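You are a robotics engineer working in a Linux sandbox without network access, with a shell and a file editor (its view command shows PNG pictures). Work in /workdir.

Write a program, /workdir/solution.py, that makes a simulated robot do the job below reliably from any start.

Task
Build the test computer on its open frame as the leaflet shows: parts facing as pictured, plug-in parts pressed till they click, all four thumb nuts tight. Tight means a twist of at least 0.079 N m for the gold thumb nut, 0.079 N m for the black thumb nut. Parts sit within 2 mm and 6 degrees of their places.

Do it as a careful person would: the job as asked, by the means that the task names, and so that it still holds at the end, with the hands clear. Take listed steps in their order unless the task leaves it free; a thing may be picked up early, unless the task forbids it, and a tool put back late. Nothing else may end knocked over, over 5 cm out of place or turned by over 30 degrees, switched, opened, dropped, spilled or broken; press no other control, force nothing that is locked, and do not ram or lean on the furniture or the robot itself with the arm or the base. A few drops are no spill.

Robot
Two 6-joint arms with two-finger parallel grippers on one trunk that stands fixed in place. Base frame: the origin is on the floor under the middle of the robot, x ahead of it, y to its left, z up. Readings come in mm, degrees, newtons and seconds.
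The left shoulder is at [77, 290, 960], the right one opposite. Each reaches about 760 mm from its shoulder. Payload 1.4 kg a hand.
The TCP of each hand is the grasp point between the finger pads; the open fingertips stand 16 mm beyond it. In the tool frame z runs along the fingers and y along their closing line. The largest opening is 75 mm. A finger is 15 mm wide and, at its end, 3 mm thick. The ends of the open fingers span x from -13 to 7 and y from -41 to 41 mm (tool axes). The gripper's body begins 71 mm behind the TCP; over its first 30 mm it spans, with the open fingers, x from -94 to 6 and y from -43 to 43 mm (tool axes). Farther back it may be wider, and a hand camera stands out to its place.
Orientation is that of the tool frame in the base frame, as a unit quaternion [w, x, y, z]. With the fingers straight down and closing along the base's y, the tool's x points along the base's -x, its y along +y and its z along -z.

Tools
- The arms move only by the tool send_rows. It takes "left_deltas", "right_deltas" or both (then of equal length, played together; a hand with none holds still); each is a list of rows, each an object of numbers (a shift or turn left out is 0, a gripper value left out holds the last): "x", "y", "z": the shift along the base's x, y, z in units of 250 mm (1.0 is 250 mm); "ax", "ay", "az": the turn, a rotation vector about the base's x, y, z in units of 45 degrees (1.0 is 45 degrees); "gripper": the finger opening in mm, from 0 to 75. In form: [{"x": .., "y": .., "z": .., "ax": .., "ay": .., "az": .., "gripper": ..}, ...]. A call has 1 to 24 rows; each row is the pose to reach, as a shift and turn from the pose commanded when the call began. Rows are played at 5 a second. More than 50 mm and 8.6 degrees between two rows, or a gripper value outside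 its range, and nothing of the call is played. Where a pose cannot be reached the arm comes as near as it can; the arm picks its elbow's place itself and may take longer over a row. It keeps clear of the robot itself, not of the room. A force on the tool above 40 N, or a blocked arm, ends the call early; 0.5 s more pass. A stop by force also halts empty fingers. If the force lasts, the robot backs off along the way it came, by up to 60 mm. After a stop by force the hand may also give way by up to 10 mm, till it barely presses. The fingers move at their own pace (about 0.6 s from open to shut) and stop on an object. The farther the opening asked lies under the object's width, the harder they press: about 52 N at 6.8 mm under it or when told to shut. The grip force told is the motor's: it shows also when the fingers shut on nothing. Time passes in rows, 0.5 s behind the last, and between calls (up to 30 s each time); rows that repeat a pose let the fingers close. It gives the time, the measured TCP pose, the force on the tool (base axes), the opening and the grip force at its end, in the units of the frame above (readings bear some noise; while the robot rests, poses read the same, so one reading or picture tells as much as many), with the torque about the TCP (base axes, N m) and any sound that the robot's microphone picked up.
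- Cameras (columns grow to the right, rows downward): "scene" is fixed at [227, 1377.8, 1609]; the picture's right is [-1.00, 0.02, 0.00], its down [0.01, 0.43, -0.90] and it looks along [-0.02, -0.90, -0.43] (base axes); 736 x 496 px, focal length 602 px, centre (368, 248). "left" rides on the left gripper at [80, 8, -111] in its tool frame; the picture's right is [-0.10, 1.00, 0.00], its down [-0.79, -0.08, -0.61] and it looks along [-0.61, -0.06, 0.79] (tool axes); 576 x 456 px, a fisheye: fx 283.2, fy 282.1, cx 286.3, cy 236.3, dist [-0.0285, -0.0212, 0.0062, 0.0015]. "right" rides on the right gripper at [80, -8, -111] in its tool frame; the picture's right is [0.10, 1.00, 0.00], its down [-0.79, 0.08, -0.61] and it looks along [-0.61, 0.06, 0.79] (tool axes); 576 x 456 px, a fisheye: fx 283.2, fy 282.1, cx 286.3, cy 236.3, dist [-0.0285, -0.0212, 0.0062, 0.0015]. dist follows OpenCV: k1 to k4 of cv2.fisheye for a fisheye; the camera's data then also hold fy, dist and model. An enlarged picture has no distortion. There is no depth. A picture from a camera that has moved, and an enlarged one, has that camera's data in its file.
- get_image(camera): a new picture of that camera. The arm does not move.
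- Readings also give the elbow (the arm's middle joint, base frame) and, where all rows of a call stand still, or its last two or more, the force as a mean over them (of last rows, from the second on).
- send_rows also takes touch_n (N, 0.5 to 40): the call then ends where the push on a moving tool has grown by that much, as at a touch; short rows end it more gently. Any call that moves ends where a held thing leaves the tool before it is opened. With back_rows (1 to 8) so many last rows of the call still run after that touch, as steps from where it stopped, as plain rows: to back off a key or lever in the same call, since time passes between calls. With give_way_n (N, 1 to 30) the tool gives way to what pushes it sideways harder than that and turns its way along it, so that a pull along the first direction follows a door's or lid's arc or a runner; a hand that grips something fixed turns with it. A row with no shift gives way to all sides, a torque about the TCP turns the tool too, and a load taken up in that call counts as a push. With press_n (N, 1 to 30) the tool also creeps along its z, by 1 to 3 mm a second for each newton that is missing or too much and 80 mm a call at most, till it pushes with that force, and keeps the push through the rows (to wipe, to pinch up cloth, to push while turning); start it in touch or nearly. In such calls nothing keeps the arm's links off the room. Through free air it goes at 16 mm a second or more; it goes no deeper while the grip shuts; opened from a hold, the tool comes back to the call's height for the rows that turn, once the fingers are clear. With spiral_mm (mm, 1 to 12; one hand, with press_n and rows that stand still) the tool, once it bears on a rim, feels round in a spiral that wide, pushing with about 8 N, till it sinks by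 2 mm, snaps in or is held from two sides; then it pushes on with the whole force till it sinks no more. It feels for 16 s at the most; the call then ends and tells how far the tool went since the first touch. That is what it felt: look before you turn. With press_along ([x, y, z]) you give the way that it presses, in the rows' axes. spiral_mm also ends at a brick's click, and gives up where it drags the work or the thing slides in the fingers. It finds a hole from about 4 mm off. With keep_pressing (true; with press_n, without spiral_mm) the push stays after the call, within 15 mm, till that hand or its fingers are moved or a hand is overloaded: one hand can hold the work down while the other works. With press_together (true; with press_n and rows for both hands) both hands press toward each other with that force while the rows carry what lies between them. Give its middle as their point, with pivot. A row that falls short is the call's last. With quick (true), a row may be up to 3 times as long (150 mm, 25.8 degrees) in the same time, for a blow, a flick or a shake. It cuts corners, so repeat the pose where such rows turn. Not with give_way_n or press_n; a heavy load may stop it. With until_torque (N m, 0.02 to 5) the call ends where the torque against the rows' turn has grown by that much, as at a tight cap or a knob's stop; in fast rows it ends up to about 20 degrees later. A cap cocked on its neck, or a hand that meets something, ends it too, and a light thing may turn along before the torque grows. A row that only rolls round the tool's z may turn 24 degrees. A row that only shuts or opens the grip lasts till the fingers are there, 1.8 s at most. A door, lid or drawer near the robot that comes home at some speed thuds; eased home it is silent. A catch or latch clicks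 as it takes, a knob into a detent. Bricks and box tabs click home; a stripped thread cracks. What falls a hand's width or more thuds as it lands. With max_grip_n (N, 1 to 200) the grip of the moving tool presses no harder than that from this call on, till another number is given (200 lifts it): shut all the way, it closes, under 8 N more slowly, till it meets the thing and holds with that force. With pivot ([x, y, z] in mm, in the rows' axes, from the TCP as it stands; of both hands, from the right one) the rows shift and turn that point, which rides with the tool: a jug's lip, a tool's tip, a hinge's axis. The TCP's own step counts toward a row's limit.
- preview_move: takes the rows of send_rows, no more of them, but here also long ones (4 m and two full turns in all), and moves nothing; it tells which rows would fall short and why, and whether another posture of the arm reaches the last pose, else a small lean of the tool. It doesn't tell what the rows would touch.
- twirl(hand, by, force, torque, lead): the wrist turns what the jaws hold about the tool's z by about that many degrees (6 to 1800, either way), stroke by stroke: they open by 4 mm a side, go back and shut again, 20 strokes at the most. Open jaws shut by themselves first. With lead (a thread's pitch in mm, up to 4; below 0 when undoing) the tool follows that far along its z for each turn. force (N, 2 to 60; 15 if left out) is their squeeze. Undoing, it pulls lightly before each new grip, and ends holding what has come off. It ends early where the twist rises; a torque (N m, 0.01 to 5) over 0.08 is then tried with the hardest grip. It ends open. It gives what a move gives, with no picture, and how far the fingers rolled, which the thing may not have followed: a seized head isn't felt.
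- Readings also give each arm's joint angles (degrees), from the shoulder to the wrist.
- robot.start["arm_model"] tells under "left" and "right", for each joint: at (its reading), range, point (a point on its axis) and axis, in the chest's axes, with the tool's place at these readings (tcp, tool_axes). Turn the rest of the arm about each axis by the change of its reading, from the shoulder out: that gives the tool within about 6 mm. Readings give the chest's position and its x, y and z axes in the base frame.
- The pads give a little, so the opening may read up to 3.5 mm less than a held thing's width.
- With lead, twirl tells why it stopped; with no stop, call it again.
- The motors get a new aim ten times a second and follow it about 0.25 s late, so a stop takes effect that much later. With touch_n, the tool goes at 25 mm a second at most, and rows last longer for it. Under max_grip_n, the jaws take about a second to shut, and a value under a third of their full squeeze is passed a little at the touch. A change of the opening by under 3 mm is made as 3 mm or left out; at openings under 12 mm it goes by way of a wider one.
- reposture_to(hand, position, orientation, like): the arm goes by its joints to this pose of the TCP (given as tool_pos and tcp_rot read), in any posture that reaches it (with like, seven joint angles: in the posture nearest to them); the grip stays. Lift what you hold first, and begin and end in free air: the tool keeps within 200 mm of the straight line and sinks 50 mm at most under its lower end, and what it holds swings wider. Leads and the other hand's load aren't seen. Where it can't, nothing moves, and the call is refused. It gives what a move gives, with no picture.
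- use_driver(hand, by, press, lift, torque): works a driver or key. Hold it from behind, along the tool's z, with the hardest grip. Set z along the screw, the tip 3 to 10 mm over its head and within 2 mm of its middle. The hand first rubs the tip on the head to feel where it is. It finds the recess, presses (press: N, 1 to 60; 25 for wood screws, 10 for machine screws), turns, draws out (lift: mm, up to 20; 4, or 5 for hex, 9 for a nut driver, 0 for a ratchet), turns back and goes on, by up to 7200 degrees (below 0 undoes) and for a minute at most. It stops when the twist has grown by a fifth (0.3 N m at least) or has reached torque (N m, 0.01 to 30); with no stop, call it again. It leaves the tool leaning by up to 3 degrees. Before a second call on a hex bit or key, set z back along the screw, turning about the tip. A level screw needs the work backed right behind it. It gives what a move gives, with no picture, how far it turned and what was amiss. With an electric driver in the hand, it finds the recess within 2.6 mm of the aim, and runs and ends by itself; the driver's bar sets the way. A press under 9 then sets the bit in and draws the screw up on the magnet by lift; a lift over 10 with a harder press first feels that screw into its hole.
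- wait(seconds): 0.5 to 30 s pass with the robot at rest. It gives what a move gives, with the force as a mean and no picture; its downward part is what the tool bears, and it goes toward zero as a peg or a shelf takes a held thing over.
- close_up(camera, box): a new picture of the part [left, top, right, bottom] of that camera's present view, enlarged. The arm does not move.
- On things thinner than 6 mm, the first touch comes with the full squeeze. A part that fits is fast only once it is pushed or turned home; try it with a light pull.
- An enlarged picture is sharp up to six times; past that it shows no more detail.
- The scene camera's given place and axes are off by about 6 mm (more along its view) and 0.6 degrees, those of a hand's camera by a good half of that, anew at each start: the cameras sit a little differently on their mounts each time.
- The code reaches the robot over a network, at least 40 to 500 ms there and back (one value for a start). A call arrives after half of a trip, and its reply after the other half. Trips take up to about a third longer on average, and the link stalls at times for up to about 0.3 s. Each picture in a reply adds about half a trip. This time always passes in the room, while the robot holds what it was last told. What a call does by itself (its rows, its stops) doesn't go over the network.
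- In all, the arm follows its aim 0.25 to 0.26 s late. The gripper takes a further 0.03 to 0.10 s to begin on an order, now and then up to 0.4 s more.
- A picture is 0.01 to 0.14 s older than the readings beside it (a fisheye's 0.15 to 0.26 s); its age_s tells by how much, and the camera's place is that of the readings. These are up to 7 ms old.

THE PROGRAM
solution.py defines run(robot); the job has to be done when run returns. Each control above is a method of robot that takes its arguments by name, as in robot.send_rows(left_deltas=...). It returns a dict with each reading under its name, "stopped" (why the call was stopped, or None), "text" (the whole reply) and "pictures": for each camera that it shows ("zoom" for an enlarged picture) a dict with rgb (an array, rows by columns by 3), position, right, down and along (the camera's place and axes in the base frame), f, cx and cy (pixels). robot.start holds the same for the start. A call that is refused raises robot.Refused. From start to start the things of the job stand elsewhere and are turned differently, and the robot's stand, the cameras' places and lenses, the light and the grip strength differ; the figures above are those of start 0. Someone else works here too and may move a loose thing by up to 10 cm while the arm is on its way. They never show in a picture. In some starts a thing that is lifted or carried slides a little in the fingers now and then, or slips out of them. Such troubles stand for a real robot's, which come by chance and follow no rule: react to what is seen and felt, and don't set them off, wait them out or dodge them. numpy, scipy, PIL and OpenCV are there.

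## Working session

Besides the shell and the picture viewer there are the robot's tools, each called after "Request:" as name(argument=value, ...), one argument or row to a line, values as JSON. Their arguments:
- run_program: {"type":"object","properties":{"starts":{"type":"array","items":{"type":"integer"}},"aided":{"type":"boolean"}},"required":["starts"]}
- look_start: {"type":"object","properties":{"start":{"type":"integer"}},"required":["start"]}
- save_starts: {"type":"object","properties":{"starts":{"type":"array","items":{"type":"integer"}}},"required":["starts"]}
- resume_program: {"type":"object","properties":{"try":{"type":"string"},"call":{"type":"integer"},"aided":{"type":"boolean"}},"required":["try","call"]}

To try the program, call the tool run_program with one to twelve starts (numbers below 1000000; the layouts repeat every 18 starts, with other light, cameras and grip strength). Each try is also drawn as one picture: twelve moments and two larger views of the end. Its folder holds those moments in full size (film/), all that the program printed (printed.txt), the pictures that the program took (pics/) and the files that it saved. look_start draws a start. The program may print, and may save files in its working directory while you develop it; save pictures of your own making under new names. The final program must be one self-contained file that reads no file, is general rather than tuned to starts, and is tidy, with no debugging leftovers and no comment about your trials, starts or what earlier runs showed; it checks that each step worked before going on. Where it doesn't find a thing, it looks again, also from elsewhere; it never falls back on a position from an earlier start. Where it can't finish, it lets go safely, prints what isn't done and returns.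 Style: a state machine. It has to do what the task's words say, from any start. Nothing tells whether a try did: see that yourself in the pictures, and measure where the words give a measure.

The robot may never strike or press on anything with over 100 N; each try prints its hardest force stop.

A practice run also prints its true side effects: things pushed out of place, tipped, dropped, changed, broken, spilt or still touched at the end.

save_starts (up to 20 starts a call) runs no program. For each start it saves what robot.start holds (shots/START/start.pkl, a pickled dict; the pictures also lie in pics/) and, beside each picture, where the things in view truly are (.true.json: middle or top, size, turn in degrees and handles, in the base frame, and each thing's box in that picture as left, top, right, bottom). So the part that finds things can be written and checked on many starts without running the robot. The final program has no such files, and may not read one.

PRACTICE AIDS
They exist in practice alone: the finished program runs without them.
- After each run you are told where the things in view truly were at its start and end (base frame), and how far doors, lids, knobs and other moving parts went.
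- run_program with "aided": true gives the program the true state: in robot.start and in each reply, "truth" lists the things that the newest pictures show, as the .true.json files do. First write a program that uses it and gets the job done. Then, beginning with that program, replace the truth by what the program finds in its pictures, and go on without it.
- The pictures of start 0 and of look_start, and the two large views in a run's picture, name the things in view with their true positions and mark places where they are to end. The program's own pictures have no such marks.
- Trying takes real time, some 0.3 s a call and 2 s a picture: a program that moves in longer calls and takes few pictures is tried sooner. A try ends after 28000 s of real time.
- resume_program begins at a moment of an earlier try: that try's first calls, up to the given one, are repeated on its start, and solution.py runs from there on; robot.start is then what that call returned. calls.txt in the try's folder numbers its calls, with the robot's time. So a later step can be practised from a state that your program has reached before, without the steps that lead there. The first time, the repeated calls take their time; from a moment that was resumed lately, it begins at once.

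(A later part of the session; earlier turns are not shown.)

```bash
cd /workdir; cat src/h_slide.py; sed -n 1,330p src/i_skills.py
```

```text
# ------------------------------------------------- things that no grasp fits

class Chart:
    """The cheapest ways along which a thing can slide from where it lies."""

    STEP = 5

    def __init__(self, thing, relief, arms):
        hull = ConvexHull((apply(thing.pose, thing.shape.corners) - thing.middle)[:, :2])
        inner, outer = -hull.equations[:, 2].max(), np.linalg.norm(hull.points, axis=1).max()
        floor = max(relief.heights(thing.middle[:2] + 0.8 * hull.points[hull.vertices]).min() - BENCH_TOP, 0.0)
        tall, low, edge = (relief.spaces(*limits)[::self.STEP, ::self.STEP]
                           for limits in ((-np.inf, floor + 6.0), (-np.inf, floor + 2.0), (-1.0, np.inf)))
        self.points = np.moveaxis(np.indices(tall.shape), 0, -1) * self.STEP + Relief.CORNER
        reach = np.min([np.linalg.norm(self.points - arm.chain.base[:2], axis=-1) for arm in arms], axis=0)
        danger = sum(weight * np.maximum(need - space, 0) for weight, need, space in (
            (0.6, outer + 6, tall), (6.0, inner + 2, tall), (0.2, outer + 4, low), (3.0, inner + 2, low),
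            (0.5, 45, edge), (8.0, 18, edge), (0.03, reach, 520)))
        index, links = np.arange(tall.size).reshape(tall.shape), []
        for step in itertools.product(range(-2, 3), repeat=2):
            if math.gcd(*step) == 1:
                here, there = index[2:-2, 2:-2].ravel(), np.roll(index, step, (0, 1))[2:-2, 2:-2].ravel()
                worse = np.maximum(danger.flat[there] - danger.flat[here], 0)
                links.append((self.STEP * norm(step) * (1 + 0.05 * danger.flat[there]) + 4.0 * worse, here, there))
        weights, *ends = map(np.concatenate, zip(*links))
        graph = coo_matrix((weights, ends), (tall.size,) * 2)
        self.costs, self.before = dijkstra(graph, indices=self.cell(thing.middle), return_predecessors=True)
        self.start, self.homeward = thing.middle[:2], min(((arm.chain.base - thing.middle)[:2] for arm in arms), key=norm)

    def cell(self, point):
        cells = np.rint((point[..., :2] - Relief.CORNER) / self.STEP).astype(int)
        return np.ravel_multi_index(tuple(np.moveaxis(cells, -1, 0)), self.points.shape[:2], mode="clip")

    def legs(self, goal):
        """Ends of straight first legs of the way to a point."""
        cells = [self.cell(goal)]
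        while self.before[cells[-1]] >= 0:
            cells.append(self.before[cells[-1]])
        way = np.vstack([self.points.reshape(-1, 2)[cells[:0:-1]], goal[:2]])
        straight = [k for k in range(1, len(way)) if norm(way[k] - way[0]) < 130
                    and np.abs((way[:k] - way[0]) @ unit(way[k] - way[0])[::-1].dot(np.diag((1, -1)))).max() < 5.0]
        return [way[k] for k in sorted({math.ceil(share * max(straight, default=0)) for share in (1.0, 0.6, 0.3)})]

    def inward(self):
        """Ends of short free legs toward the nearer arm, for a thing at the edge of its reach."""
        ends = [(length, self.start + length * unit(self.homeward)) for length in (12.0, 24.0)]
        return [end for length, end in ends if norm(self.homeward) > 660 and self.costs[self.cell(end)] < 1.5 * length + 10]


def tipping_path(flip):
    """Tool poses and forces that roll the flat fan up over a tray's edge, which is the y axis, with x into the tray."""
    contact, tools, forces = np.array([-80.0, 0.0, 11.0]), [], []
    for angle in range(0, 91, 10):
        axes = hand_axes(180, np.interp(angle, (0, 90), (-20, 0))) @ rz(flip)
        tools.append(pose(ry(angle) @ contact - axes @ rz(-flip) @ (2.8 if flip else 6.6, 0, TIP), axes))
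        forces.append(-6.0 * unit(ry(angle) @ contact))
    return np.array(tools), np.array(forces)


def pointed(yaw, pitch, roll):
    """The pose of a shut hand whose lowest point is the origin."""
    axes = hand_axes(yaw, pitch) @ rz(roll)
    tips = SHUT_TIPS @ axes.T
    return pose(-tips[tips[:, 2] < tips[:, 2].min() + 0.3].mean(0), axes)


@functools.lru_cache(maxsize=None)
def pointings():
    """Such poses for all ways to hold the hand, each with its roll."""
    ways = itertools.product(range(-90, 91, 15), (0, 15, 30, 45, 55, 64), (0, 60, -60, 90, -90, 115, -115))
    return [(pointed(*way), way[2]) for way in ways]


class Coaxer:
    """Plans to slide a thing with the fingertips until it can be grasped, or, for the flat fan, tipped up."""

    def __init__(self, planner):
        self.planner, self.scene, self.arms = planner, planner.scene, planner.arms

    def plan(self, thing):
        if not self.scene.is_loose(thing):
            return None
        relief, here = self.scene.relief(thing), self.scene.grounded(thing)
        lying = settled(thing.kind, here, apply(here, thing.shape.corners)[:, 2].min())
        if np.ptp(apply(lying, thing.shape.corners)[:, 2]) > 35:
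            return self.shove(thing, relief)
        chart = Chart(thing, relief, self.arms)
        if (lying @ grasps_of(thing.kind).frames)[:, 2, 2].min() < -0.12:
            goal = self.handy_place(thing, here, lying, relief, chart)
            return None if goal is None else self.stroke(thing, relief, chart, goal, 0.0)
        tipping = self.tipping(thing, relief, chart)
        if tipping is None:
            return None
        askew = wrap(heading(tipping.place) - math.degrees(math.atan2(thing.pose[1, 1], thing.pose[0, 1])), 90)
        depth, along, _ = apply(inverse(tipping.place), thing.middle)
        if -68 < depth < -36 and abs(along) < 9 and abs(askew) < 16:
            return tipping
        goal = apply(tipping.place, (-9 - 40 * np.abs(rz(askew)[0]).sum(), 0, 0))
        return self.stroke(thing, relief, chart, goal, askew)

    def handy_place(self, thing, here, lying, relief, chart):
        """The point nearest along the chart where the thing is easy to grasp, unless it is so where it lies."""
        points, grasps = chart.points[::3, ::3].reshape(-1, 2), grasps_of(thing.kind)
        points = points[np.argsort(chart.costs[chart.cell(points)])][6:1500]
        for part in np.array_split(points, 30) if self.unease(thing, here[None], relief)[0] > 9.5 else ():
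            places = np.array([shifted(lying, np.r_[point - thing.middle[:2], 0]) for point in part])
            costs = (self.planner.taking_costs(grasps, places, relief, relief)[0] + grasps.costs).min((1, 2))
            if costs.min() < 9.0:
                return part[np.argmin(costs + chart.costs[chart.cell(part)] / 25)]

    def tipping(self, thing, relief, chart):
        """The move that tips the flat fan up at the best place along the trays' edges."""
        walls = []
        for tray, frame in trays():
            corners = apply(self.scene.bench.pose @ frame, tray.solids[0].corners[4:])
            for first, last in zip(corners, np.roll(corners, -1, 0)):
                along = unit(last - first)
                axes = np.c_[np.cross(UP, along), -along, UP]
                walls += [pose(first + along * length, axes) for length in np.arange(25, norm(last - first) - 25, 4)]
        walls = np.array(walls)
        lying, standing, near = (relief.heights(placed(walls, sheet(oblong(xs, (-half, half), 0), 2.0))).max(1) - BENCH_TOP
                                 for xs, half in (((-92, -3), 44), ((2, 17), 44), ((2, 25), 54)))
        middles = placed(walls, np.array([[-48.0, 0, 0]]))[:, 0]
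        aside = np.abs(np.einsum("ki,ki->k", thing.middle - middles, walls[:, :3, 1]))
        extra = chart.costs[chart.cell(middles)] / 40 + 3.0 * (near > 5) + np.minimum(aside, 12) / 8
        good = (lying < 1) & (standing < 5) & (relief.heights(middles) > BENCH_TOP - 1)
        walls, extra, moves = walls[good], extra[good], []
        for flip, opening in ((0, 40.0), (90, 0.0), (-90, 0.0)):
            tools = tipping_path(flip)[0][::3]
            path = Grasps([shifted(tools[0], (-25, 0, 0)), *tools], [opening] * 5, np.zeros(5))
            costs = self.planner.standing_costs(path, walls, relief)[0].max(2) + extra[:, None] + abs(flip) / 30
            if np.isfinite(costs).any():
                k, side = np.unravel_index(costs.argmin(), costs.shape)
                moves.append(Move("tip_up", self.arms[side], flip, 0.0, walls[k], opening, costs.min()))
        return min(moves, key=lambda move: move.cost, default=None)

    def touches(self, thing, way, paired):
        """Ways to set the fingertips on a thing's top. Those of a flat hand find little hold there."""
        around = [26.0 * rz(angle)[:, 0] for angle in range(0, 360, 45) if not paired]
        for offset in [-5.0 * way] if thing.shape.radius < 20 else [0 * way, *around]:
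            above = thing.middle + offset + 150.0 * UP
            drop = cast([(thing.shape, thing.pose)], above, -UP[None])[0][0]
            for pointing, roll in pointings() if np.isfinite(drop) else ():
                if not paired or thing.name == "fan" and not roll:
                    cost = 0.02 * norm(offset) + 0.05 * abs(np.cross(offset, way)[2]) + 40.0 * (lean(pointing) < 145)
                    yield shifted(pointing, above - drop * UP), 54.0 * paired, cost - paired

    @staticmethod
    def brink(thing, own, way):
        """Where a thing's top ends, going from its middle in some direction. own: its relief."""
        line = thing.middle + np.outer(np.arange(thing.shape.radius), way)
        heights = own.heights(line)
        return np.c_[line[:, :2], heights][heights > heights.max() - 1.2][-1]

    def rakes(self, thing, own, way):
        """Ways to lay the shut fingers of a flat hand over a thing's far edge."""
        edge, bearing = self.brink(thing, own, -way), math.degrees(math.atan2(-way[1], -way[0]))
        ways = itertools.product(range(-24, 25, 4), (45, 55, 61, 64, 66), (0, 60, -60, 70, -70, 90, -90), (8.0, 6.0, 4.5))
        for aside, pitch, roll, over in ways if abs(bearing) < 100 else ():
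            tool = shifted(pointed(bearing + aside, pitch, roll), edge + over * rz(bearing + aside)[:, 0])
            points = GLOVE.at(tool[None], np.zeros(1))[0]
            yield raised(tool, (own.heights(points) - points[:, 2]).max() + 2.0), 0.0, 1.0 + 2.0 * (8.0 - over) + abs(aside) / 15

    def straddles(self, thing, own, way):
        """Ways for a flat hand to set the pad of its upper finger on a thing's near edge, with the lower one beside it."""
        for angle in range(0, 360, 20) if thing.shape.radius > 30 else ():
            edge = self.brink(thing, own, rz(angle)[:, 0])
            offset = (edge - thing.middle) * (1, 1, 0)
            for pointing, roll in pointings():
                axes, ahead = pointing[:3, :3], unit(pointing[:3, 2] * (1, 1, 0) + 1e-6 * way)
                if abs(roll) == 90 and lean(pointing) < 140 and ahead @ unit(offset) < -0.6:
                    tool = pose(edge + 6.0 * ahead - axes @ (0.3, 10.0 * np.sign(axes[2, 1]), TIP), axes)
                    yield tool, 20.0, 3.0 + 0.08 * abs(np.cross(offset, way)[2]) - 0.03 * offset @ way

    def sweeps(self, thing, own, way):
        """Ways to set the shut fingertips behind a thick thing, so as to push it along."""
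        edge = self.brink(thing, own, -way)
        for (pointing, _), space in itertools.product(pointings(), (8.0, 13.0)) if edge[2] > BENCH_TOP + 20 else ():
            yield shifted(pointing, edge - space * way - 11.0 * UP), 0.0, 5.0 + 0.3 * space

    def stroke(self, thing, relief, chart, goal, askew):
        """The best straight slide along the way to a goal, which with two fingertips also turns the thing."""
        whole, own, moves = self.scene.relief(), Relief([(thing.shape, thing.pose)]), []
        for end in chart.legs(goal) + chart.inward():
            shift = np.r_[end - thing.middle[:2], 0.0]
            way, angle = unit(shift), np.clip(askew, -15 - 0.5 * norm(shift), 15 + 0.5 * norm(shift))
            single = [*self.touches(thing, way, False), *self.rakes(thing, own, way), *self.straddles(thing, own, way)]
            for action, angle, holds in (("drag", angle, list(self.touches(thing, way, True))), ("drag", 0.0, single),
                                         ("shove", 0.0, list(self.sweeps(thing, own, way)))):
                if holds:
                    places = np.array([shifted(turned_about(thing.pose, thing.middle, rz(share * angle)), share * shift)
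                                       for share in (0.25, 0.5, 0.75, 1.0)])
                    cost, arm, frame, opening = self.best_hold(thing, Grasps(*zip(*holds)), places, whole, relief)
                    cost -= 12.0 * math.log(norm(shift) + 5) + 0.2 * abs(angle)
                    moves.append(Move(action, arm, frame, 0.0, places[-1], opening, cost, shift + 5.0 * way * (action == "shove")))
        return min((move for move in moves if np.isfinite(move.cost)), key=lambda move: move.cost, default=None)

    def best_hold(self, thing, holds, places, whole, relief):
        """Cost, arm, pose on the thing and opening of the best of some hand poses with which to slide it through some places."""
        holds.frames = inverse(thing.pose) @ holds.frames
        costs = self.planner.standing_costs(holds, raised(thing.pose, 3.5)[None], whole)[0][0] + holds.costs
        chosen = np.isfinite(costs).any(0)
        costs[:, chosen] += self.planner.standing_costs(holds.some(chosen), places, relief)[0].max(0)
        side, k = np.unravel_index(costs.argmin(), costs.shape)
        return costs.min(), self.arms[side], holds.frames[k], holds.widths[k]

    def walls(self, thing):
        """Points on a thing's steep sides that a fingertip can come down to, each with a way to push there."""
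        own, span = Relief([(thing.shape, thing.pose)], self.scene.bare), np.arange(-thing.shape.radius - 10, thing.shape.radius)
        for angle, aside in itertools.product(range(0, 360, 20), span[::9]):
            way = rz(angle)[:, 0]
            line = thing.middle + aside * np.cross(UP, way) + np.outer(span, way)
            heights = own.heights(line)
            steep = heights[3:] - heights[:-3] > 14
            for k in np.flatnonzero(steep[:-1] & ~steep[1:]):
                for height in {heights[k + 3] - 9.0, np.clip(BENCH_TOP + 22.0, heights[k] + 5.0, heights[k + 3] - 9.0)}:
                    start = np.r_[line[k, :2], height] - 9.0 * way
                    (far,), _, (normal,), _ = cast([(thing.shape, thing.pose)], start, way[None])
                    if far < 20 and normal @ way < -0.75:
                        yield start, start + far * way, way

    def unease(self, thing, places, relief):
        """How hard a thing is to grasp at some places, going by its best few grasps with and without its neighbours."""
        grasps, result = grasps_of(thing.kind), 0.0
        for share, ground in ((1.0, relief), (0.4, self.scene.bare)):
            costs = (self.planner.taking_costs(grasps, places, ground, ground)[0] + grasps.costs).reshape(len(places), -1)
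            result += share * np.minimum(np.sort(costs)[:, :3], 16.0).mean(1)
        return result

    def shove(self, thing, relief):
        """The sideways push after which a tall thing is likely to be easiest to grasp."""
< truncated lines 234-288 >
... (across < 3.0 or across < 6.5 and low < self.rim - 2.5) and high < min(self.rim + 1.0, low + 7.0)

    def options(self, planner, thing, grasps):
        """The poses that count as seated, with the cost and finger room for each arm and grasp."""
        places = self.poses(thing.kind)
        released = np.array([raised(place, 3.5 if self.screwed else self.early) for place in places])
        relief = planner.scene.relief(thing, extra=[(thing.shape, released[0])])
        costs, rooms = planner.standing_costs(grasps, released, relief, 3.0, 2.0)
        if len(places) == 2:
            costs[1] += 4.0
        if self.screwed:
            turning = np.maximum.accumulate([np.roll(costs, steps, axis=0) for steps in range(7)])
            costs = np.minimum(turning[6], turning[3] + 8.0)
        for place, side, index in np.argwhere(np.isfinite(costs) & (len(self.forces) > 1)):
            arm, frame = planner.arms[side], grasps.frames[index]
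            strength = arm.strength(arm.calibration.roughly(places[place] @ frame), inverse(frame)[:3, 3])
            costs[place, side, index] += max(max(self.forces) - strength, 0.0) * (0.05 * min(self.rim, 10.0) + self.presses)
        return places, costs, rooms


class Aside:
    """Any free place on the bench outside a banned region."""

    good_enough = 40.0

    def __init__(self, banned):
        self.banned = banned

    def options(self, planner, thing, grasps):
        relief = planner.scene.relief(thing)
        places = planner.bench_places(thing.kind, relief, thing.kind.stands[0], self.banned)
        costs, rooms = planner.taking_costs(grasps, places, relief, relief)
        return places, costs + 6.0 * (places[:, 2, 2] < 0.9)[:, None, None], rooms


def seats(computer):
    """The leaflet's steps in their order."""
    def on_board(x, y, z):
        return pose(np.add(BOARD_ON_FRAME, (x, y, z)))

    x, y = CPU_AT
    steps = [("mainboard", on_board(0, 0, 0), 9.3),
             *(("gold nut", on_board(-HOLE_SPREAD, side * HOLE_SPREAD, 0), 7.7, "screwed", 8.5) for side in (1, -1)),
             ("processor", on_board(x, y, 3.3), 2.5),
             ("contact frame", on_board(x, y, 5.9), 13.7),
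             ("heat sink", on_board(-13, 53, 1), 3.8, "plugged"),
             *(("black nut", on_board(x, y + side * STUD_SPREAD, 12.9), 6.7, "screwed", 6.5) for side in (1, -1)),
             ("power module", on_board(-4, -76, 1), 9.9, "plugged"),
             *(("memory", on_board(slot, 0, 1), 5.9, "plugged") for slot in (-44, -63)),
             ("cooler", on_board(x, y, 7.6), 5.3, "plugged"),
             ("fan", on_board(x + CRADLE_AT[0], y, 7.6 + CRADLE_AT[2] + 40), 18.0, "plugged", 10.0, 6.0),
             ("button", pose((-62, -99, PLATE_TOP)), 5.2, "plugged"),
             ("drive", pose((35, -101, PLATE_TOP + 1)), 21.0, "plugged"),
             ("card", on_board(16, 76, 1), 9.3, "plugged")]
    return [Seat(computer, *step) for step in steps]


# --------------------------------------------------------------------- skills

OUTLOOKS = (((400, 430, 1000), 10, 5), ((400, 150, 1000), -20, 5), ((500, 130, 990), -25, 20), ((520, 380, 990), -15, 20))
NOOKS = (((370, 300, 950), 0, -12), ((600, 220, 935), -10, 30), ((370, 150, 945), -45, -8), ((570, 70, 935), -30, 30),
         ((400, 400, 945), 45, 0), ((600, 400, 935), 10, 30))


class Skills:
    """What the hands can do, each with a check that it worked."""

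    def __init__(self, scene):
        self.scene, self.planner, self.arms = scene, Planner(scene), scene.arms

    # ---- moving and looking

    def other(self, arm):
        return self.arms[arm is self.arms[0]]

    def travel(self, arm, q):
        arm.watching = False
        if self.scene.bench.local is None or not arm.oriented:
            arm.follow([q])
        else:
            arm.follow(self.planner.way(arm, q), 40.0 if arm.load is None else 30.0 if arm.load.shape.radius > 20 else 16.0)

    def go(self, arm, tool):
        self.travel(arm, within_range(arm.calibration.exact(tool)))

    def park(self, arm):
        if np.abs(arm.goal - arm.resting).max() > 1.0:
            self.travel(arm, arm.resting)

    def make_way(self, arm):
        """Sends the other arm out of the way."""
        self.park(self.other(arm))

    def look_from(self, arm, outlook, first=False):
        (x, y, z), yaw, pitch = outlook
        mirror = arm.chain.mirror
        self.make_way(arm)
        if self.scene.bench.local is not None:
            ground = self.scene.relief().maps[-1].take(Relief.cells(np.array([x, y * mirror])))
            z = max(z, ground + 45.0 + 2.0 * (0 if arm.load is None else arm.load.shape.radius))
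        self.travel(arm, within_range(arm.chain.joints(pose((x, y * mirror, z), hand_axes(yaw * mirror, pitch)))))
        if arm.load is None and arm.opening < 70:
            arm.grip(75)
        if not arm.oriented:
            self.scene.calibrate(arm)
        if first:
            self.scene.orient(arm)
        if arm.oriented:
            self.scene.scan(arm)

    def look_over(self, thing, swing):
        """Scans the surroundings of a thing, or of the place where it was lost, with the nearer hand."""
        point = thing.last[:3, 3] if thing.local is None else thing.middle
        arm = min(self.arms, key=lambda arm: norm((point - arm.chain.base)[:2]))
        way = (point - arm.chain.base) * (1, 1, 0)
        x, y, _ = arm.chain.base + unit(way) * np.clip(norm(way), 330, 500)
        yaw, pitch = math.degrees(math.atan2(way[1], way[0])) + swing, np.interp(norm(way), (420, 600), (5, 22))
        self.look_from(arm, ((max(x, 330), y * arm.chain.mirror, BENCH_TOP + 195), yaw * arm.chain.mirror, pitch))
        if thing.local is None:
            self.scene.look_back(arm, thing)

    def examine(self, fan, swing):
        """Looks the standing fan in the face."""
        for arm in sorted(self.arms, key=lambda arm: norm((fan.middle - arm.chain.base)[:2])):
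            self.make_way(arm)
            path = self.planner.vantage(arm, fan, fan.middle, rz(swing) @ fan.pose[:3, 0])
            if path is not None:
                arm.grip(75)
                arm.follow(path)
                view = self.scene.zoom(arm, apply(fan.pose, fan.shape.corners), 20.0)
                if not self.scene.measure(arm, view, fan, SETTLED, NUDGED, 0.38):
                    return fan.forget()
                return self.scene.turn_fan(view, fan)

    def get_clear(self, arm):
        """Brings a hand up out of whatever it was at, and finds out whether it still holds its load."""
        if arm.load is not None:
            arm.grip(0)
            if not arm.holds(arm.load.width):
                self.lose(arm)
        if arm.load is None and 3 < arm.opening < 70:
            arm.grip(arm.opening + 5)
        inward = unit((arm.chain.base - arm.tool[:3, 3]) * (1, 1, 0))
        for way in (UP, -arm.tool[:3, 2], unit(UP + inward)) if arm.tool[2, 3] < BENCH_TOP + 185 else ():
            with contextlib.suppress(Trouble):
                return arm.slide(shifted(arm.tool, 45.0 * way), 8.0)

    def lay_down(self, arm):
        """Leaves a held thing on a free place, if it can be, as it lies best."""
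        move = self.planner.plan(arm.load, Aside(None))
        if move is None or move.action == "hand_over":
            self.shed(arm)
        else:
            self.put_down(move)

    def shed(self, arm):
        """Lays down a load that may hang any way from the fingers, along an arc that folds it back."""
        radius, base, relief = arm.load.shape.radius, arm.chain.base, self.scene.relief()
        spots = [spot for share in (1.3, 0.8, 0.3) for spot in self.planner.free_spots(relief, share * radius)
                 if 300 < norm((spot - base)[:2]) < 460]
        if not spots:
            raise Trouble(f"there is no room to lay the {arm.load.name} down")
        way, length = unit((spots[0] - base) * (1, 1, 0)), min(2.0 * radius - 10.0, 120.0)
        start = pose(spots[0] + (TIP + 3.0) * UP - 0.5 * length * way, hand_axes(math.degrees(math.atan2(way[1], way[0])), 0))
        self.make_way(arm)
        self.withdraw(arm, max(BENCH_TOP + 150.0 + length - arm.tool[2, 3], 0.0))
        self.go(arm, raised(start, 140.0 + length))
        for height in np.linspace(length, 0, math.ceil(length / 10) + 1):
            aim = shifted(start, height * UP + math.sqrt(length ** 2 - height ** 2) * way)
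            arm.slide(aim)
            if arm.tool[2, 3] > aim[2, 3] + 16.0:
                break
        self.ease(arm)
        arm.grip(arm.load.width + 25.0)
        self.lose(arm)
        self.withdraw(arm, 60.0)

    # ---- taking and leaving

    def pick(self, move, thing):
        if self.take(move, thing):
            move.arm.slide(raised(move.arm.tool, 35.0), 8.0)
            self.check_hold(move.arm)

    def take(self, move, thing):
        """Takes hold of a thing, unless it turns out to lie otherwise than planned. Gives whether it did."""
        arm, scene = move.arm, self.scene
        self.make_way(arm)
        arm.grip(move.opening)
        self.go(arm, thing.pose @ move.grasp @ backed(STAND_OFF))
        if not self.find_again(arm, thing):
            return False
        grasp = one_grasp(thing.kind, move.grasp, move.width)
        costs, rooms = self.planner.standing_costs(grasp, scene.grounded(thing)[None], scene.relief(thing), steep=0.0)
        if not np.isfinite(costs[0, self.arms.index(arm), 0]):
            return False
        if abs(move.width + 2 * Relief.GAPS[rooms[0, 0]] - move.opening) > 1:
            arm.grip(move.width + 2 * Relief.GAPS[rooms[0, 0]])
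        self.close_on(arm, thing, move.grasp, move.width)
        return True

    def headroom(self, thing, grasp):
        """How far to raise a grasp so that the fingers are over the thing."""
        tips = apply(thing.pose @ grasp, (0, 0, TIP))
        return max(apply(thing.pose, thing.shape.corners)[:, 2].max() - tips[2] + 18.0, 35.0)

    def close_on(self, arm, thing, grasp, width):
        """Brings the open fingers round a thing and takes it."""
        before, near = (thing.pose @ grasp @ backed(distance) for distance in (32.0, 12.0))
        arm.follow(arm.line(arm.tool, before) + arm.line(before, near), 12.0)
        self.pinch(arm, thing, grasp, width, -10.0 * near[:3, 2])
        held = inverse(thing.pose) @ arm.tool
        square = turn(np.degrees(np.cross(held[:3, 1], grasp[:3, 1]))) if thing.kind.repeats <= 4 else np.eye(3)
        held = pose(held[:3, 3] + grasp[:3, 1] * ((grasp[:3, 3] - held[:3, 3]) @ grasp[:3, 1]), square @ held[:3, :3])
        thing.put(inverse(held), variances((1.1, 0.4, 1.0, 1.0, 1.5, 1.0)), arm)
        arm.load, thing.width = thing, width

    def pinch(self, arm, thing, grasp, width, back):
        depth, blocked = min(1.0, 0.06 * np.ptp(thing.shape.corners, axis=0).min() + 0.3), 0
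        for attempt in range(7):
            arm.approach(thing.pose @ grasp, back)
            if attempt == 0 and not (self.scene.look_at(arm, thing, STILL, SLIPPED if thing.hand else NUDGED) or self.hidden(arm, thing)):
                raise Trouble(f"the {thing.name} is not between the fingers")
            miss = (inverse(thing.pose @ grasp) @ arm.tool)[:3, 3]
            trace("close_on miss", miss)
            if np.all(np.abs(miss) < np.array([1.5, 1.5, depth]) * (1 + 0.15 * attempt)):
                break
            if miss[2] < -4.5:
                blocked += 1
                if blocked == 3:
                    raise Trouble(f"the fingers do not get round the {thing.name}")
                above = grasp @ backed(4.0 - miss[2])
                self.settle(arm, lambda: thing.pose @ above, back)
                self.scene.look_at(arm, thing, UNSURE if thing.hand else SETTLED)
        arm.grip(0)
        trace("gripped", arm.opening, width)
        if not arm.holds(width) or arm.opening > width + 2.5:
            arm.grip(width + 12)
            raise Trouble(f"the fingers shut to {arm.opening:.0f} mm on the {thing.name}")

    def check_hold(self, arm):
        thing = arm.load
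        if not arm.holds(thing.width):
            raise Trouble(f"the {thing.name} slipped out of the fingers")

    def lose(self, arm):
        self.scene.distrust(arm.load.middle)
        arm.load.forget()
        arm.load = None

    def let_go(self, arm, opening, spread=(1.0, 1.0, 1.0, 1.5, 1.5, 2.0)):
        thing, place = arm.load, arm.load.pose
        arm.grip(opening)
        thing.put(place, variances(spread))
        arm.load = None

    def put_down(self, move):
        arm, thing = move.arm, move.arm.load
        self.make_way(arm)
        self.go(arm, raised(move.place, 22.0) @ inverse(thing.local))
        self.check_hold(arm)
        self.scene.look_at(arm, thing, SLIDING, SLIPPED)
        arm.approach(raised(move.place, 4.0) @ inverse(thing.local), 10.0 * UP)
        arm.slide(raised(move.place, -2.5) @ inverse(thing.local), 2.5)
        self.ease(arm)
        self.let_go(arm, move.opening)
        thing.local = settled(thing.kind, thing.local, apply(move.place, thing.shape.corners)[:, 2].min())
        arm.slide(raised(arm.tool @ backed(STAND_OFF), 3.0), 8.0)

    def hand_over(self, move, thing):
        giver, taker, scene = thing.hand, move.arm, self.scene
        self.make_way(giver)
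        self.go(giver, move.place @ inverse(thing.local))
        self.check_hold(giver)
        scene.look_at(giver, thing, SLIDING, SLIPPED)
        taker.grip(move.opening)
        self.go(taker, thing.pose @ move.grasp @ backed(STAND_OFF))
        if not scene.look_at(taker, thing, UNSURE, SLIPPED):
            raise Trouble(f"the {taker.side} hand does not see the {thing.name} in the other one")
        width = thing.width
        self.close_on(taker, thing, move.grasp, move.width)
        giver.load = None
        taker.slide(taker.tool)
        giver.grip(width + 14)
        giver.slide(giver.tool @ backed(STAND_OFF), 10.0)
        self.park(giver)
        self.check_hold(taker)

    def draw(self, move):
        """Draws the frame along by one of its studs, taking some of its weight."""
        arm, scene, frame = move.arm, self.scene, self.scene.computer
        self.make_way(arm)
        self.go(arm, raised(frame.pose @ move.grasp, 35.0))
        if not scene.look_at(arm, frame, STANDING, NUDGED):
            frame.forget()
            raise Trouble("the frame is not where it was")
        arm.grip(move.opening)
        arm.slide(raised(frame.pose @ move.grasp, 12.0))
        self.pinch(arm, frame, move.grasp, move.width, 10.0 * UP)
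        start, tips = arm.tool, (0, 0, TIP - 4)
        with contextlib.suppress(Trouble):
            arm.haul(arm.line(start, shifted(start, move.shift)), 10.0 * unit(move.shift) + 8.0 * UP, tips)
        trace("drawn", move.shift, apply(arm.tool, tips) - apply(start, tips), gap(start, arm.tool), arm.force, arm.opening)
        arm.push(arm.tool, np.zeros(3), tips)
```

```bash
cd /workdir; sed -n 330,560p src/i_skills.py
```

```text
        arm.push(arm.tool, np.zeros(3), tips)
        shift = (apply(arm.tool, tips) - apply(start, tips)) * (1, 1, 0)
        stud = min(STUDS, key=lambda stud: norm(move.grasp[:2, 3] - stud))
        frame.put(towed(frame, apply(frame.pose, (*stud, 0)), shift)[-1], variances((6, 6, 0.2, 0.1, 0.1, 5)))
        arm.grip(move.opening)
        self.withdraw(arm, 60.0)
        arm.grip(75)
        if not scene.measure(arm, scene.picture(arm), frame):
            frame.forget()

    def drag(self, move, thing):
        """Slides a thing along under the fingertips."""
        arm, tips = move.arm, np.array([0.0, 0.0, TIP])
        self.make_way(arm)
        arm.grip(move.opening)
        self.go(arm, raised(thing.pose @ move.grasp, 30.0))
        if not self.find_again(arm, thing):
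            return
        self.settle(arm, lambda: raised(thing.pose @ move.grasp, 4.0), 10.0 * UP)
        arm.slide(raised(thing.pose @ move.grasp, -1.0), 2.5)
        force = min(4.0 if thing.shape.radius < 20 else 6.0, 0.47 * arm.strength(arm.posture.q, tips))
        arm.push(arm.tool, -force * UP, tips)
        start, end = arm.tool, move.place @ move.grasp
        end[2, 3] = start[2, 3]
        arm.haul(arm.line(start, end), force * (0.45 * unit(move.shift) - UP), tips)
        trace("dragged", move.shift, apply(arm.tool, tips) - apply(start, tips), arm.force)
        arm.push(arm.tool, np.zeros(3), tips)
        self.withdraw(arm, 45.0)
        thing.put(move.place, variances((8, 8, 1.0, 1.5, 1.5, 10)))
        if not self.scene.look_at(arm, thing, least=0.47):
            thing.forget()

    def shove(self, move, thing):
        """Pushes a thing along from the side with the shut fingertips."""
        arm, tips = move.arm, np.array([0.0, 0.0, TIP])
        self.make_way(arm)
        arm.grip(0)
        self.go(arm, raised(thing.pose @ move.grasp, self.headroom(thing, move.grasp)))
        if not self.find_again(arm, thing):
            return
        start = thing.pose @ move.grasp
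        self.settle(arm, lambda: raised(start, 12.0), 10.0 * UP)
        arm.slide(start, 4.0)
        arm.haul(arm.line(start, shifted(start, move.shift)), 1.2 * unit(move.shift), tips)
        trace("shoved", move.shift, apply(arm.tool, tips) - apply(start, tips), arm.force)
        arm.slide(shifted(arm.tool, -3.0 * unit(move.shift)), 3.0)
        self.withdraw(arm, self.headroom(thing, move.grasp) + 10.0)
        arm.grip(75)
        thing.put(move.place, variances((8, 8, 2.0, 3.0, 3.0, 10)))
        if not self.scene.look_at(arm, thing, least=0.5):
            thing.forget()

    def tip_up(self, move, thing):
        """Pushes the flat fan against a tray's edge and rolls it up on end over that edge."""
        arm, wall, tips = move.arm, move.place, np.array([0.0, 0.0, TIP])
        tools, forces = tipping_path(move.grasp)
        self.make_way(arm)
        arm.grip(move.opening)
        self.go(arm, raised(wall @ shifted(tools[0], (-22, 0, 0)), 40.0))
        if not self.find_again(arm, thing):
            return
        self.scene.turn_fan(self.scene.zoom(arm, apply(thing.pose, thing.shape.corners)), thing)
        outermost = apply(inverse(wall) @ thing.pose, thing.shape.corners)[:, 0].min()
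        arm.approach(wall @ shifted(tools[0], (outermost + 76.0, 0, 0)), 25.0 * UP)
        tools, forces = wall @ tools, forces @ wall[:3, :3].T
        arm.haul(arm.line(arm.tool, tools[0]), 0.5 * forces[0], tips)
        arm.push(tools[0], forces[0], tips)
        trace("against", (inverse(tools[0]) @ arm.tool)[:3, 3], arm.force)
        arm.haul([arm.calibration.exact(tool) for tool in tools], forces, tips)
        trace("tipped", (inverse(tools[-1]) @ arm.tool)[:3, 3], arm.force)
        arm.push(arm.tool, np.zeros(3), tips)
        self.withdraw(arm, 45.0)
        arm.grip(75)
        lying = max(SQUARE_TURNS, key=lambda axes: np.sum(axes * (inverse(wall) @ thing.pose)[:3, :3]))
        thing.put(wall @ pose((8.5, 0, 40), ry(90) @ lying), variances((3, 5, 2, 3, 5, 4), wall[:3, :3]))
        if not self.scene.look_at(arm, thing, least=0.47):
            thing.forget()

    def find_again(self, arm, thing):
        """Whether a thing on the bench still lies much as it did, as far as the camera can tell."""
        before, wobbly = thing.pose, self.scene.is_loose(thing) and (thing.shape.radius > 25 or thing.last is not None)
        if not (self.scene.look_at(arm, thing, SETTLED, NUDGED + TOPPLED * wobbly, 0.38) or self.hidden(arm, thing)):
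            thing.forget()
            return False
        return gap(before, thing.pose)[0] < 15 and not (thing.shape.radius < 20 and self.scene.reconsider(arm, thing))

    def hidden(self, arm, thing):
        arm.lens.eye = arm.eye
        return self.scene.exposure(arm.lens, thing) < 0.35

    def ease(self, arm):
        arm.push(arm.tool, -2.0 * UP, apply(arm.load.local, arm.load.shape.middle), 3)

    def withdraw(self, arm, height=40.0):
        arm.slide(raised(arm.tool, height), 8.0)

    # ---- fitting

    def place(self, seat):
        return self.scene.computer.pose @ seat.local

    def miss(self, thing, seat):
        """The largest sideways error at the lower corners of a part, and their least and greatest height."""
        feet = thing.shape.feet.mean(0, keepdims=True) if thing.kind.repeats > 4 else thing.shape.feet
        errors = apply(inverse(self.place(seat)) @ thing.pose, feet) - feet
        return errors[np.hypot(errors[:, 0], errors[:, 1]).argmax(), :2], np.array([errors[:, 2].min(), errors[:, 2].max()])

    def sight_in(self, arm, thing, seat):
        """Measures a part and the computer in one picture, and again from the side if the other hand is watching."""
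        scene, found, seen = self.scene, False, False
        for k, eye in enumerate([arm, self.other(arm)][:1 + self.other(arm).watching] + [arm]):
            if eye is arm and k and found and seen:
                break
            points = apply(thing.pose, thing.shape.corners)
            points = np.vstack([points[points[:, 2] < points[:, 2].min() + 70], self.place(seat)[:3, 3]])
            wide = eye is arm and (thing.shape.radius > 100 or k and not found)
            view = scene.picture(eye) if wide else scene.zoom(eye, points, 22.0 + 12.0 * (eye is arm and k > 0))
            found |= scene.measure(eye, view, scene.computer, STANDING, NUDGED)
            changes = (STANDING, TOPPLED) if thing.hand is None else (SLIDING if eye is arm else UNSURE, SLIPPED)
            seen |= scene.measure(eye, view, thing, *changes)
        if not found:
            scene.computer.forget()
            raise Trouble("the computer is not where it was")
        return seen

    def call_witness(self, thing):
        """Has the idle hand come and watch a held part from the side."""
        arm = self.other(thing.hand)
        foot = apply(thing.pose, (*thing.shape.middle[:2], thing.shape.low[2] + 10.0))
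        path = None if arm.watching else self.planner.vantage(arm, thing, foot, thing.hand.tool[:3, 1])
        trace("witness", path and path[-1])
        if path is not None:
            if arm.opening < 70:
                arm.grip(75)
            arm.follow(path)
            arm.watching = True

    def watch(self, arm, thing, seat):
        self.check_hold(arm)
        if not self.sight_in(arm, thing, seat):
            raise Trouble(f"the {thing.name} is not seen in the fingers")

    def hover(self, arm, thing, seat):
        """Brings a held part just over its socket."""
        for attempt in range(4):
            arm.approach(raised(self.place(seat), seat.rim + 2.8) @ inverse(thing.local), 10.0 * UP)
            if attempt == 0:
                self.watch(arm, thing, seat)
            across, heights = self.miss(thing, seat)
            trace("hover", across, heights.min(), heights.max(), arm.goal - arm.posture.q)
            if heights.min() > seat.rim + 14.0:
                raise Trouble(f"the {thing.name} is caught on its way down")
            if norm(across) < 1.0 + 0.2 * attempt:
                return

    def lower(self, arm, thing, seat, height):
        """Aims a held part at a height over its place."""
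        arm.slide(raised(self.place(seat), height) @ inverse(thing.local), 2.5)
        trace("lower", *self.miss(thing, seat), arm.force, arm.heard)

    def bear_down(self, arm, thing, seat, force):
        """Presses a held part straight down where it stands."""
        arm.push(arm.tool, -force * UP, apply(thing.local, (0, 0, thing.shape.low[2])))
        trace("bear", force, *self.miss(thing, seat), arm.force, arm.heard)

    def inside(self, thing, seat):
        across, heights = self.miss(thing, seat)
        if seat.rim < 3.0:
            return norm(across) < 1.2 and heights.max() < seat.rim - 0.3
        return norm(across) < 2.2 and heights.max() < seat.rim - min(2.0, 0.35 * seat.rim)

    def carry_to(self, arm, thing, seat):
        """Brings a held part over its socket and looks at both. One that has landed on a neighbour is moved off it."""
        def over():
            return self.place(seat) @ pose((-seat.lee, 0, seat.rim + 16.0)) @ inverse(thing.local)

        self.make_way(arm)
        self.go(arm, over())
        self.check_hold(arm)
        if thing.width < 18 and thing.shape.radius > 25:
            self.call_witness(thing)
        self.watch(arm, thing, seat)
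        if self.miss(thing, seat)[1].min() > seat.rim + 32.0:
            self.withdraw(arm, 10.0)
            arm.slide(raised(over(), (arm.tool - over())[2, 3]), 4.0)
            arm.slide(over(), 6.0)
            self.watch(arm, thing, seat)

    def feel_in(self, arm, thing, seat, radius):
        """Lowers a held part into its socket, feeling round for it if it lands on the rim."""
        self.hover(arm, thing, seat)
        self.lower(arm, thing, seat, seat.rim - 3.0)
        if not self.inside(thing, seat):
            self.bear_down(arm, thing, seat, 4.0)
        if not self.inside(thing, seat):
            foot = apply(thing.local, (0, 0, thing.shape.low[2]))
            arm.stir(raised(self.place(seat), seat.rim - 1.0) @ inverse(thing.local), radius, 4.0, foot)
            trace("stir", *self.miss(thing, seat), arm.force, arm.heard)

    def look_in_touch(self, arm, thing, seat):
        self.call_witness(thing)
        arm.calibration.wander(20.0)
        self.watch(arm, thing, seat)
        arm.calibration.wander(20.0)
        trace("in touch", *self.miss(thing, seat))

    def insert(self, arm, thing, seat, radius):
        """One try at setting a held part into its socket and pressing it home. Gives whether it is in."""
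        self.feel_in(arm, thing, seat, radius)
        if not self.inside(thing, seat) and not arm.clicked:
            self.look_in_touch(arm, thing, seat)
        across, heights = self.miss(thing, seat)
        if self.inside(thing, seat):
            self.lower(arm, thing, seat, seat.early - 1.5)
        elif not (seat.plugged and norm(across) < 1.3 and heights.max() < seat.rim - 0.5):
            return arm.clicked
        self.press_home(arm, thing, seat)
        if heights.max() > seat.rim - 2.5 and seat.plugged and not (arm.clicked or seat.early):
            self.look_in_touch(arm, thing, seat)
            return self.inside(thing, seat)
        return True

    def press_home(self, arm, thing, seat):
        """Presses a held part ever harder, until it clicks or the arm has no more to give."""
        seat.hardest = arm.strength(arm.posture.q, thing.local[:3, 3])
        with contextlib.suppress(Trouble):
            for force in np.unique(np.minimum(seat.forces, seat.hardest)):
                if not arm.clicked:
                    self.bear_down(arm, thing, seat, force)
            self.ease(arm)
```

```bash
cd /workdir; grep -n "def \|^class " src/h_plan.py | head -80; sed -n '/def standing_costs/,/def bench_places/p' src/h_plan.py; grep -n "LEAST_BEND\|STRAIGHT" src/b_kin.py
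```

```text
5:def sheet(corners, step):
13:def skin(solid, step):
21:class Glove:
24:    def __init__(self):
40:    def at(self, tools, openings, chosen=slice(None)):
49:class Relief:
56:    def __init__(self, things, base=None):
63:    def maps(self):
71:    def stamp(self, solid, frame):
84:    def cells(cls, points):
88:    def spaces(self, low, high):
93:    def heights(self, points):
96:    def lowered(self, kind, frames, ray):
105:    def clear(self, points, margins):
109:    def under(self, motors):
114:    def room(self, tools, widths, grades=3):
131:def backed(distance):
136:class Grasps:
139:    def __init__(self, frames, widths, costs, rooms=None):
143:    def some(self, chosen):
147:def grasps_at(pinch, kind):
167:def own_rooms(shape, frames, widths):
183:def grasps_of(kind):
190:def one_grasp(kind, frame, width):
194:def crowding(grasps):
209:def hand_field():
222:class Move:
225:    def __init__(self, action, arm, grasp, width, place, opening, cost, shift=None):
230:def towed(thing, point, shift, steps=6):
241:def lies_flat(fan):
245:def off_trunk(tools):
250:class Planner:
255:    def __init__(self, scene):
258:    def reach_costs(self, arm, tools, relief):
266:    def standing_costs(self, grasps, places, relief, upright=1.0, care=1.0, steep=0.4):
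286:    def taking_costs(self, grasps, places, relief, whole):
297:    def free_spots(self, relief, radius, banned=None):
311:    def bench_places(self, kind, relief, rests, banned=None):
315:    def air_places(self, kind):
325:    def air_costs(self, grasps, places, relief):
336:    def jostling(self, side, own, others):
344:    def plan(self, thing, goal, shunned=()):
378:    def penalties(self, grasps, shunned):
386:    def detours(self, thing, grasps, start, ahead, shunned):
416:    def prod(self, thing, place, attempt):
441:    def vantage(self, arm, thing, point, axis):
467:    def berth(self):
477:    def remoteness(frame, berth):
481:    def lane(self, berth, margin):
487:    def reserved(self):
492:    def pull(self, berth):
500:        def distance(frame):
519:    def lifted(self, arm, q, height, aside):
526:    def passes(self, arm, first, last, relief):
545:    def way(self, arm, q):
    def standing_costs(self, grasps, places, relief, upright=1.0, care=1.0, steep=0.4):
        """Cost and finger room for each place, arm and grasp, for a thing that is taken or left from above."""
        tools = places[:, None] @ grasps.frames
        costs = np.full((len(places), 2, len(grasps.frames)), np.inf)
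        where = np.nonzero(tools[..., 2, 2] < -steep)
        tools = tools[where]
        above = tools.copy()
        above[:, 2, 3] += 25.0
        spare = np.array([arm.calibration.leeway(above) for arm in self.arms])
        reach = np.where(spare > -2, [self.reach_costs(arm, tools, relief) for arm in self.arms] + 0.4 * np.maximum(4 - spare, 0), np.inf)
        room = np.full(len(tools), -1)
        useful = np.isfinite(reach).any(0)
        room[useful] = np.minimum(relief.room(tools[useful], grasps.widths[where[1]][useful]), grasps.rooms[where[1]][useful])
        tilt = np.degrees(np.arccos(-np.maximum(tools[:, 2, 2], -1)))
        costs[where[0], :, where[1]] = (care * reach + np.array([2.5, 0.8, 0.0, np.inf])[room] + upright * (tilt / 35) ** 2
                                        + (upright - 1) * (tilt / 35) ** 4).T
        rooms = np.zeros((len(places), len(grasps.frames)), int)
        rooms[where] = room
        return costs, rooms

    def taking_costs(self, grasps, places, relief, whole):
        """The same for a hand that comes and goes along its fingers. whole: the scene with the thing itself."""
        costs, rooms = self.standing_costs(grasps, places, relief, steep=0.12)
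        place, index = np.nonzero(np.isfinite(costs).any(1))
        tools = places[place] @ grasps.frames[index] @ backed(STAND_OFF)
        free = (whole.room(tools, grasps.widths[index] + 2 * Relief.GAPS[rooms[place, index]], 1) >= 0) & off_trunk(tools)
        q = np.array([arm.calibration.roughly(tools) for arm in self.arms])
        free = free & (leeway(drawn_in(q)) > 0) & (q[..., 2] > STRAIGHT + 3.0)
        costs[place, :, index] += np.where(free, 0.3 * np.maximum(LEAST_BEND - q[..., 2], 0.0), np.inf).T
        return costs, rooms

    def free_spots(self, relief, radius, banned=None):
        """Bare places on the mat and the trays with room for a thing: some near each arm and some near both."""
        heights = relief.plain if banned is None else np.maximum(relief.plain, banned.plain)
        space = sum(cv2.distanceTransform((np.abs(heights - floor) < 1.0).astype(np.uint8), cv2.DIST_L2, 5)[::10, ::10]
                    for floor in (BENCH_TOP, BENCH_TOP + 4.0))
        inland = relief.spaces(-1.0, np.inf)[::10, ::10]
        cells = np.argwhere((space > radius + 10) & (inland > radius + 24))
        points = np.c_[cells * 10 + Relief.CORNER, heights[::10, ::10][tuple(cells.T)]]
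        distances = [np.linalg.norm(points[:, :2] - arm.chain.base[:2], axis=1) for arm in self.arms]
        roominess = (3.0 * np.minimum(space - radius, 35) + 1.5 * np.minimum(inland - radius, 130))[tuple(cells.T)]
        chosen = [spaced(points, np.argsort(1.5 * np.abs(distance - 380) - roominess + 0.25 * np.abs(points[:, 1])), 60.0, count)
                  for distance, count in zip([*distances, np.maximum(*distances)], (4, 4, 3))]
        return points[np.unique(np.concatenate(chosen)).astype(int)]

    def bench_places(self, kind, relief, rests, banned=None):
6:STRAIGHT, LEAST_BEND = 13.8, 32.0  # elbow angles; between the two the arm does not keep steady
85:    return np.minimum(np.minimum(q - JOINT_LOW, JOINT_HIGH - q).min(-1), 1.0 + (q[..., 2] - LEAST_BEND) / 1.5)
```

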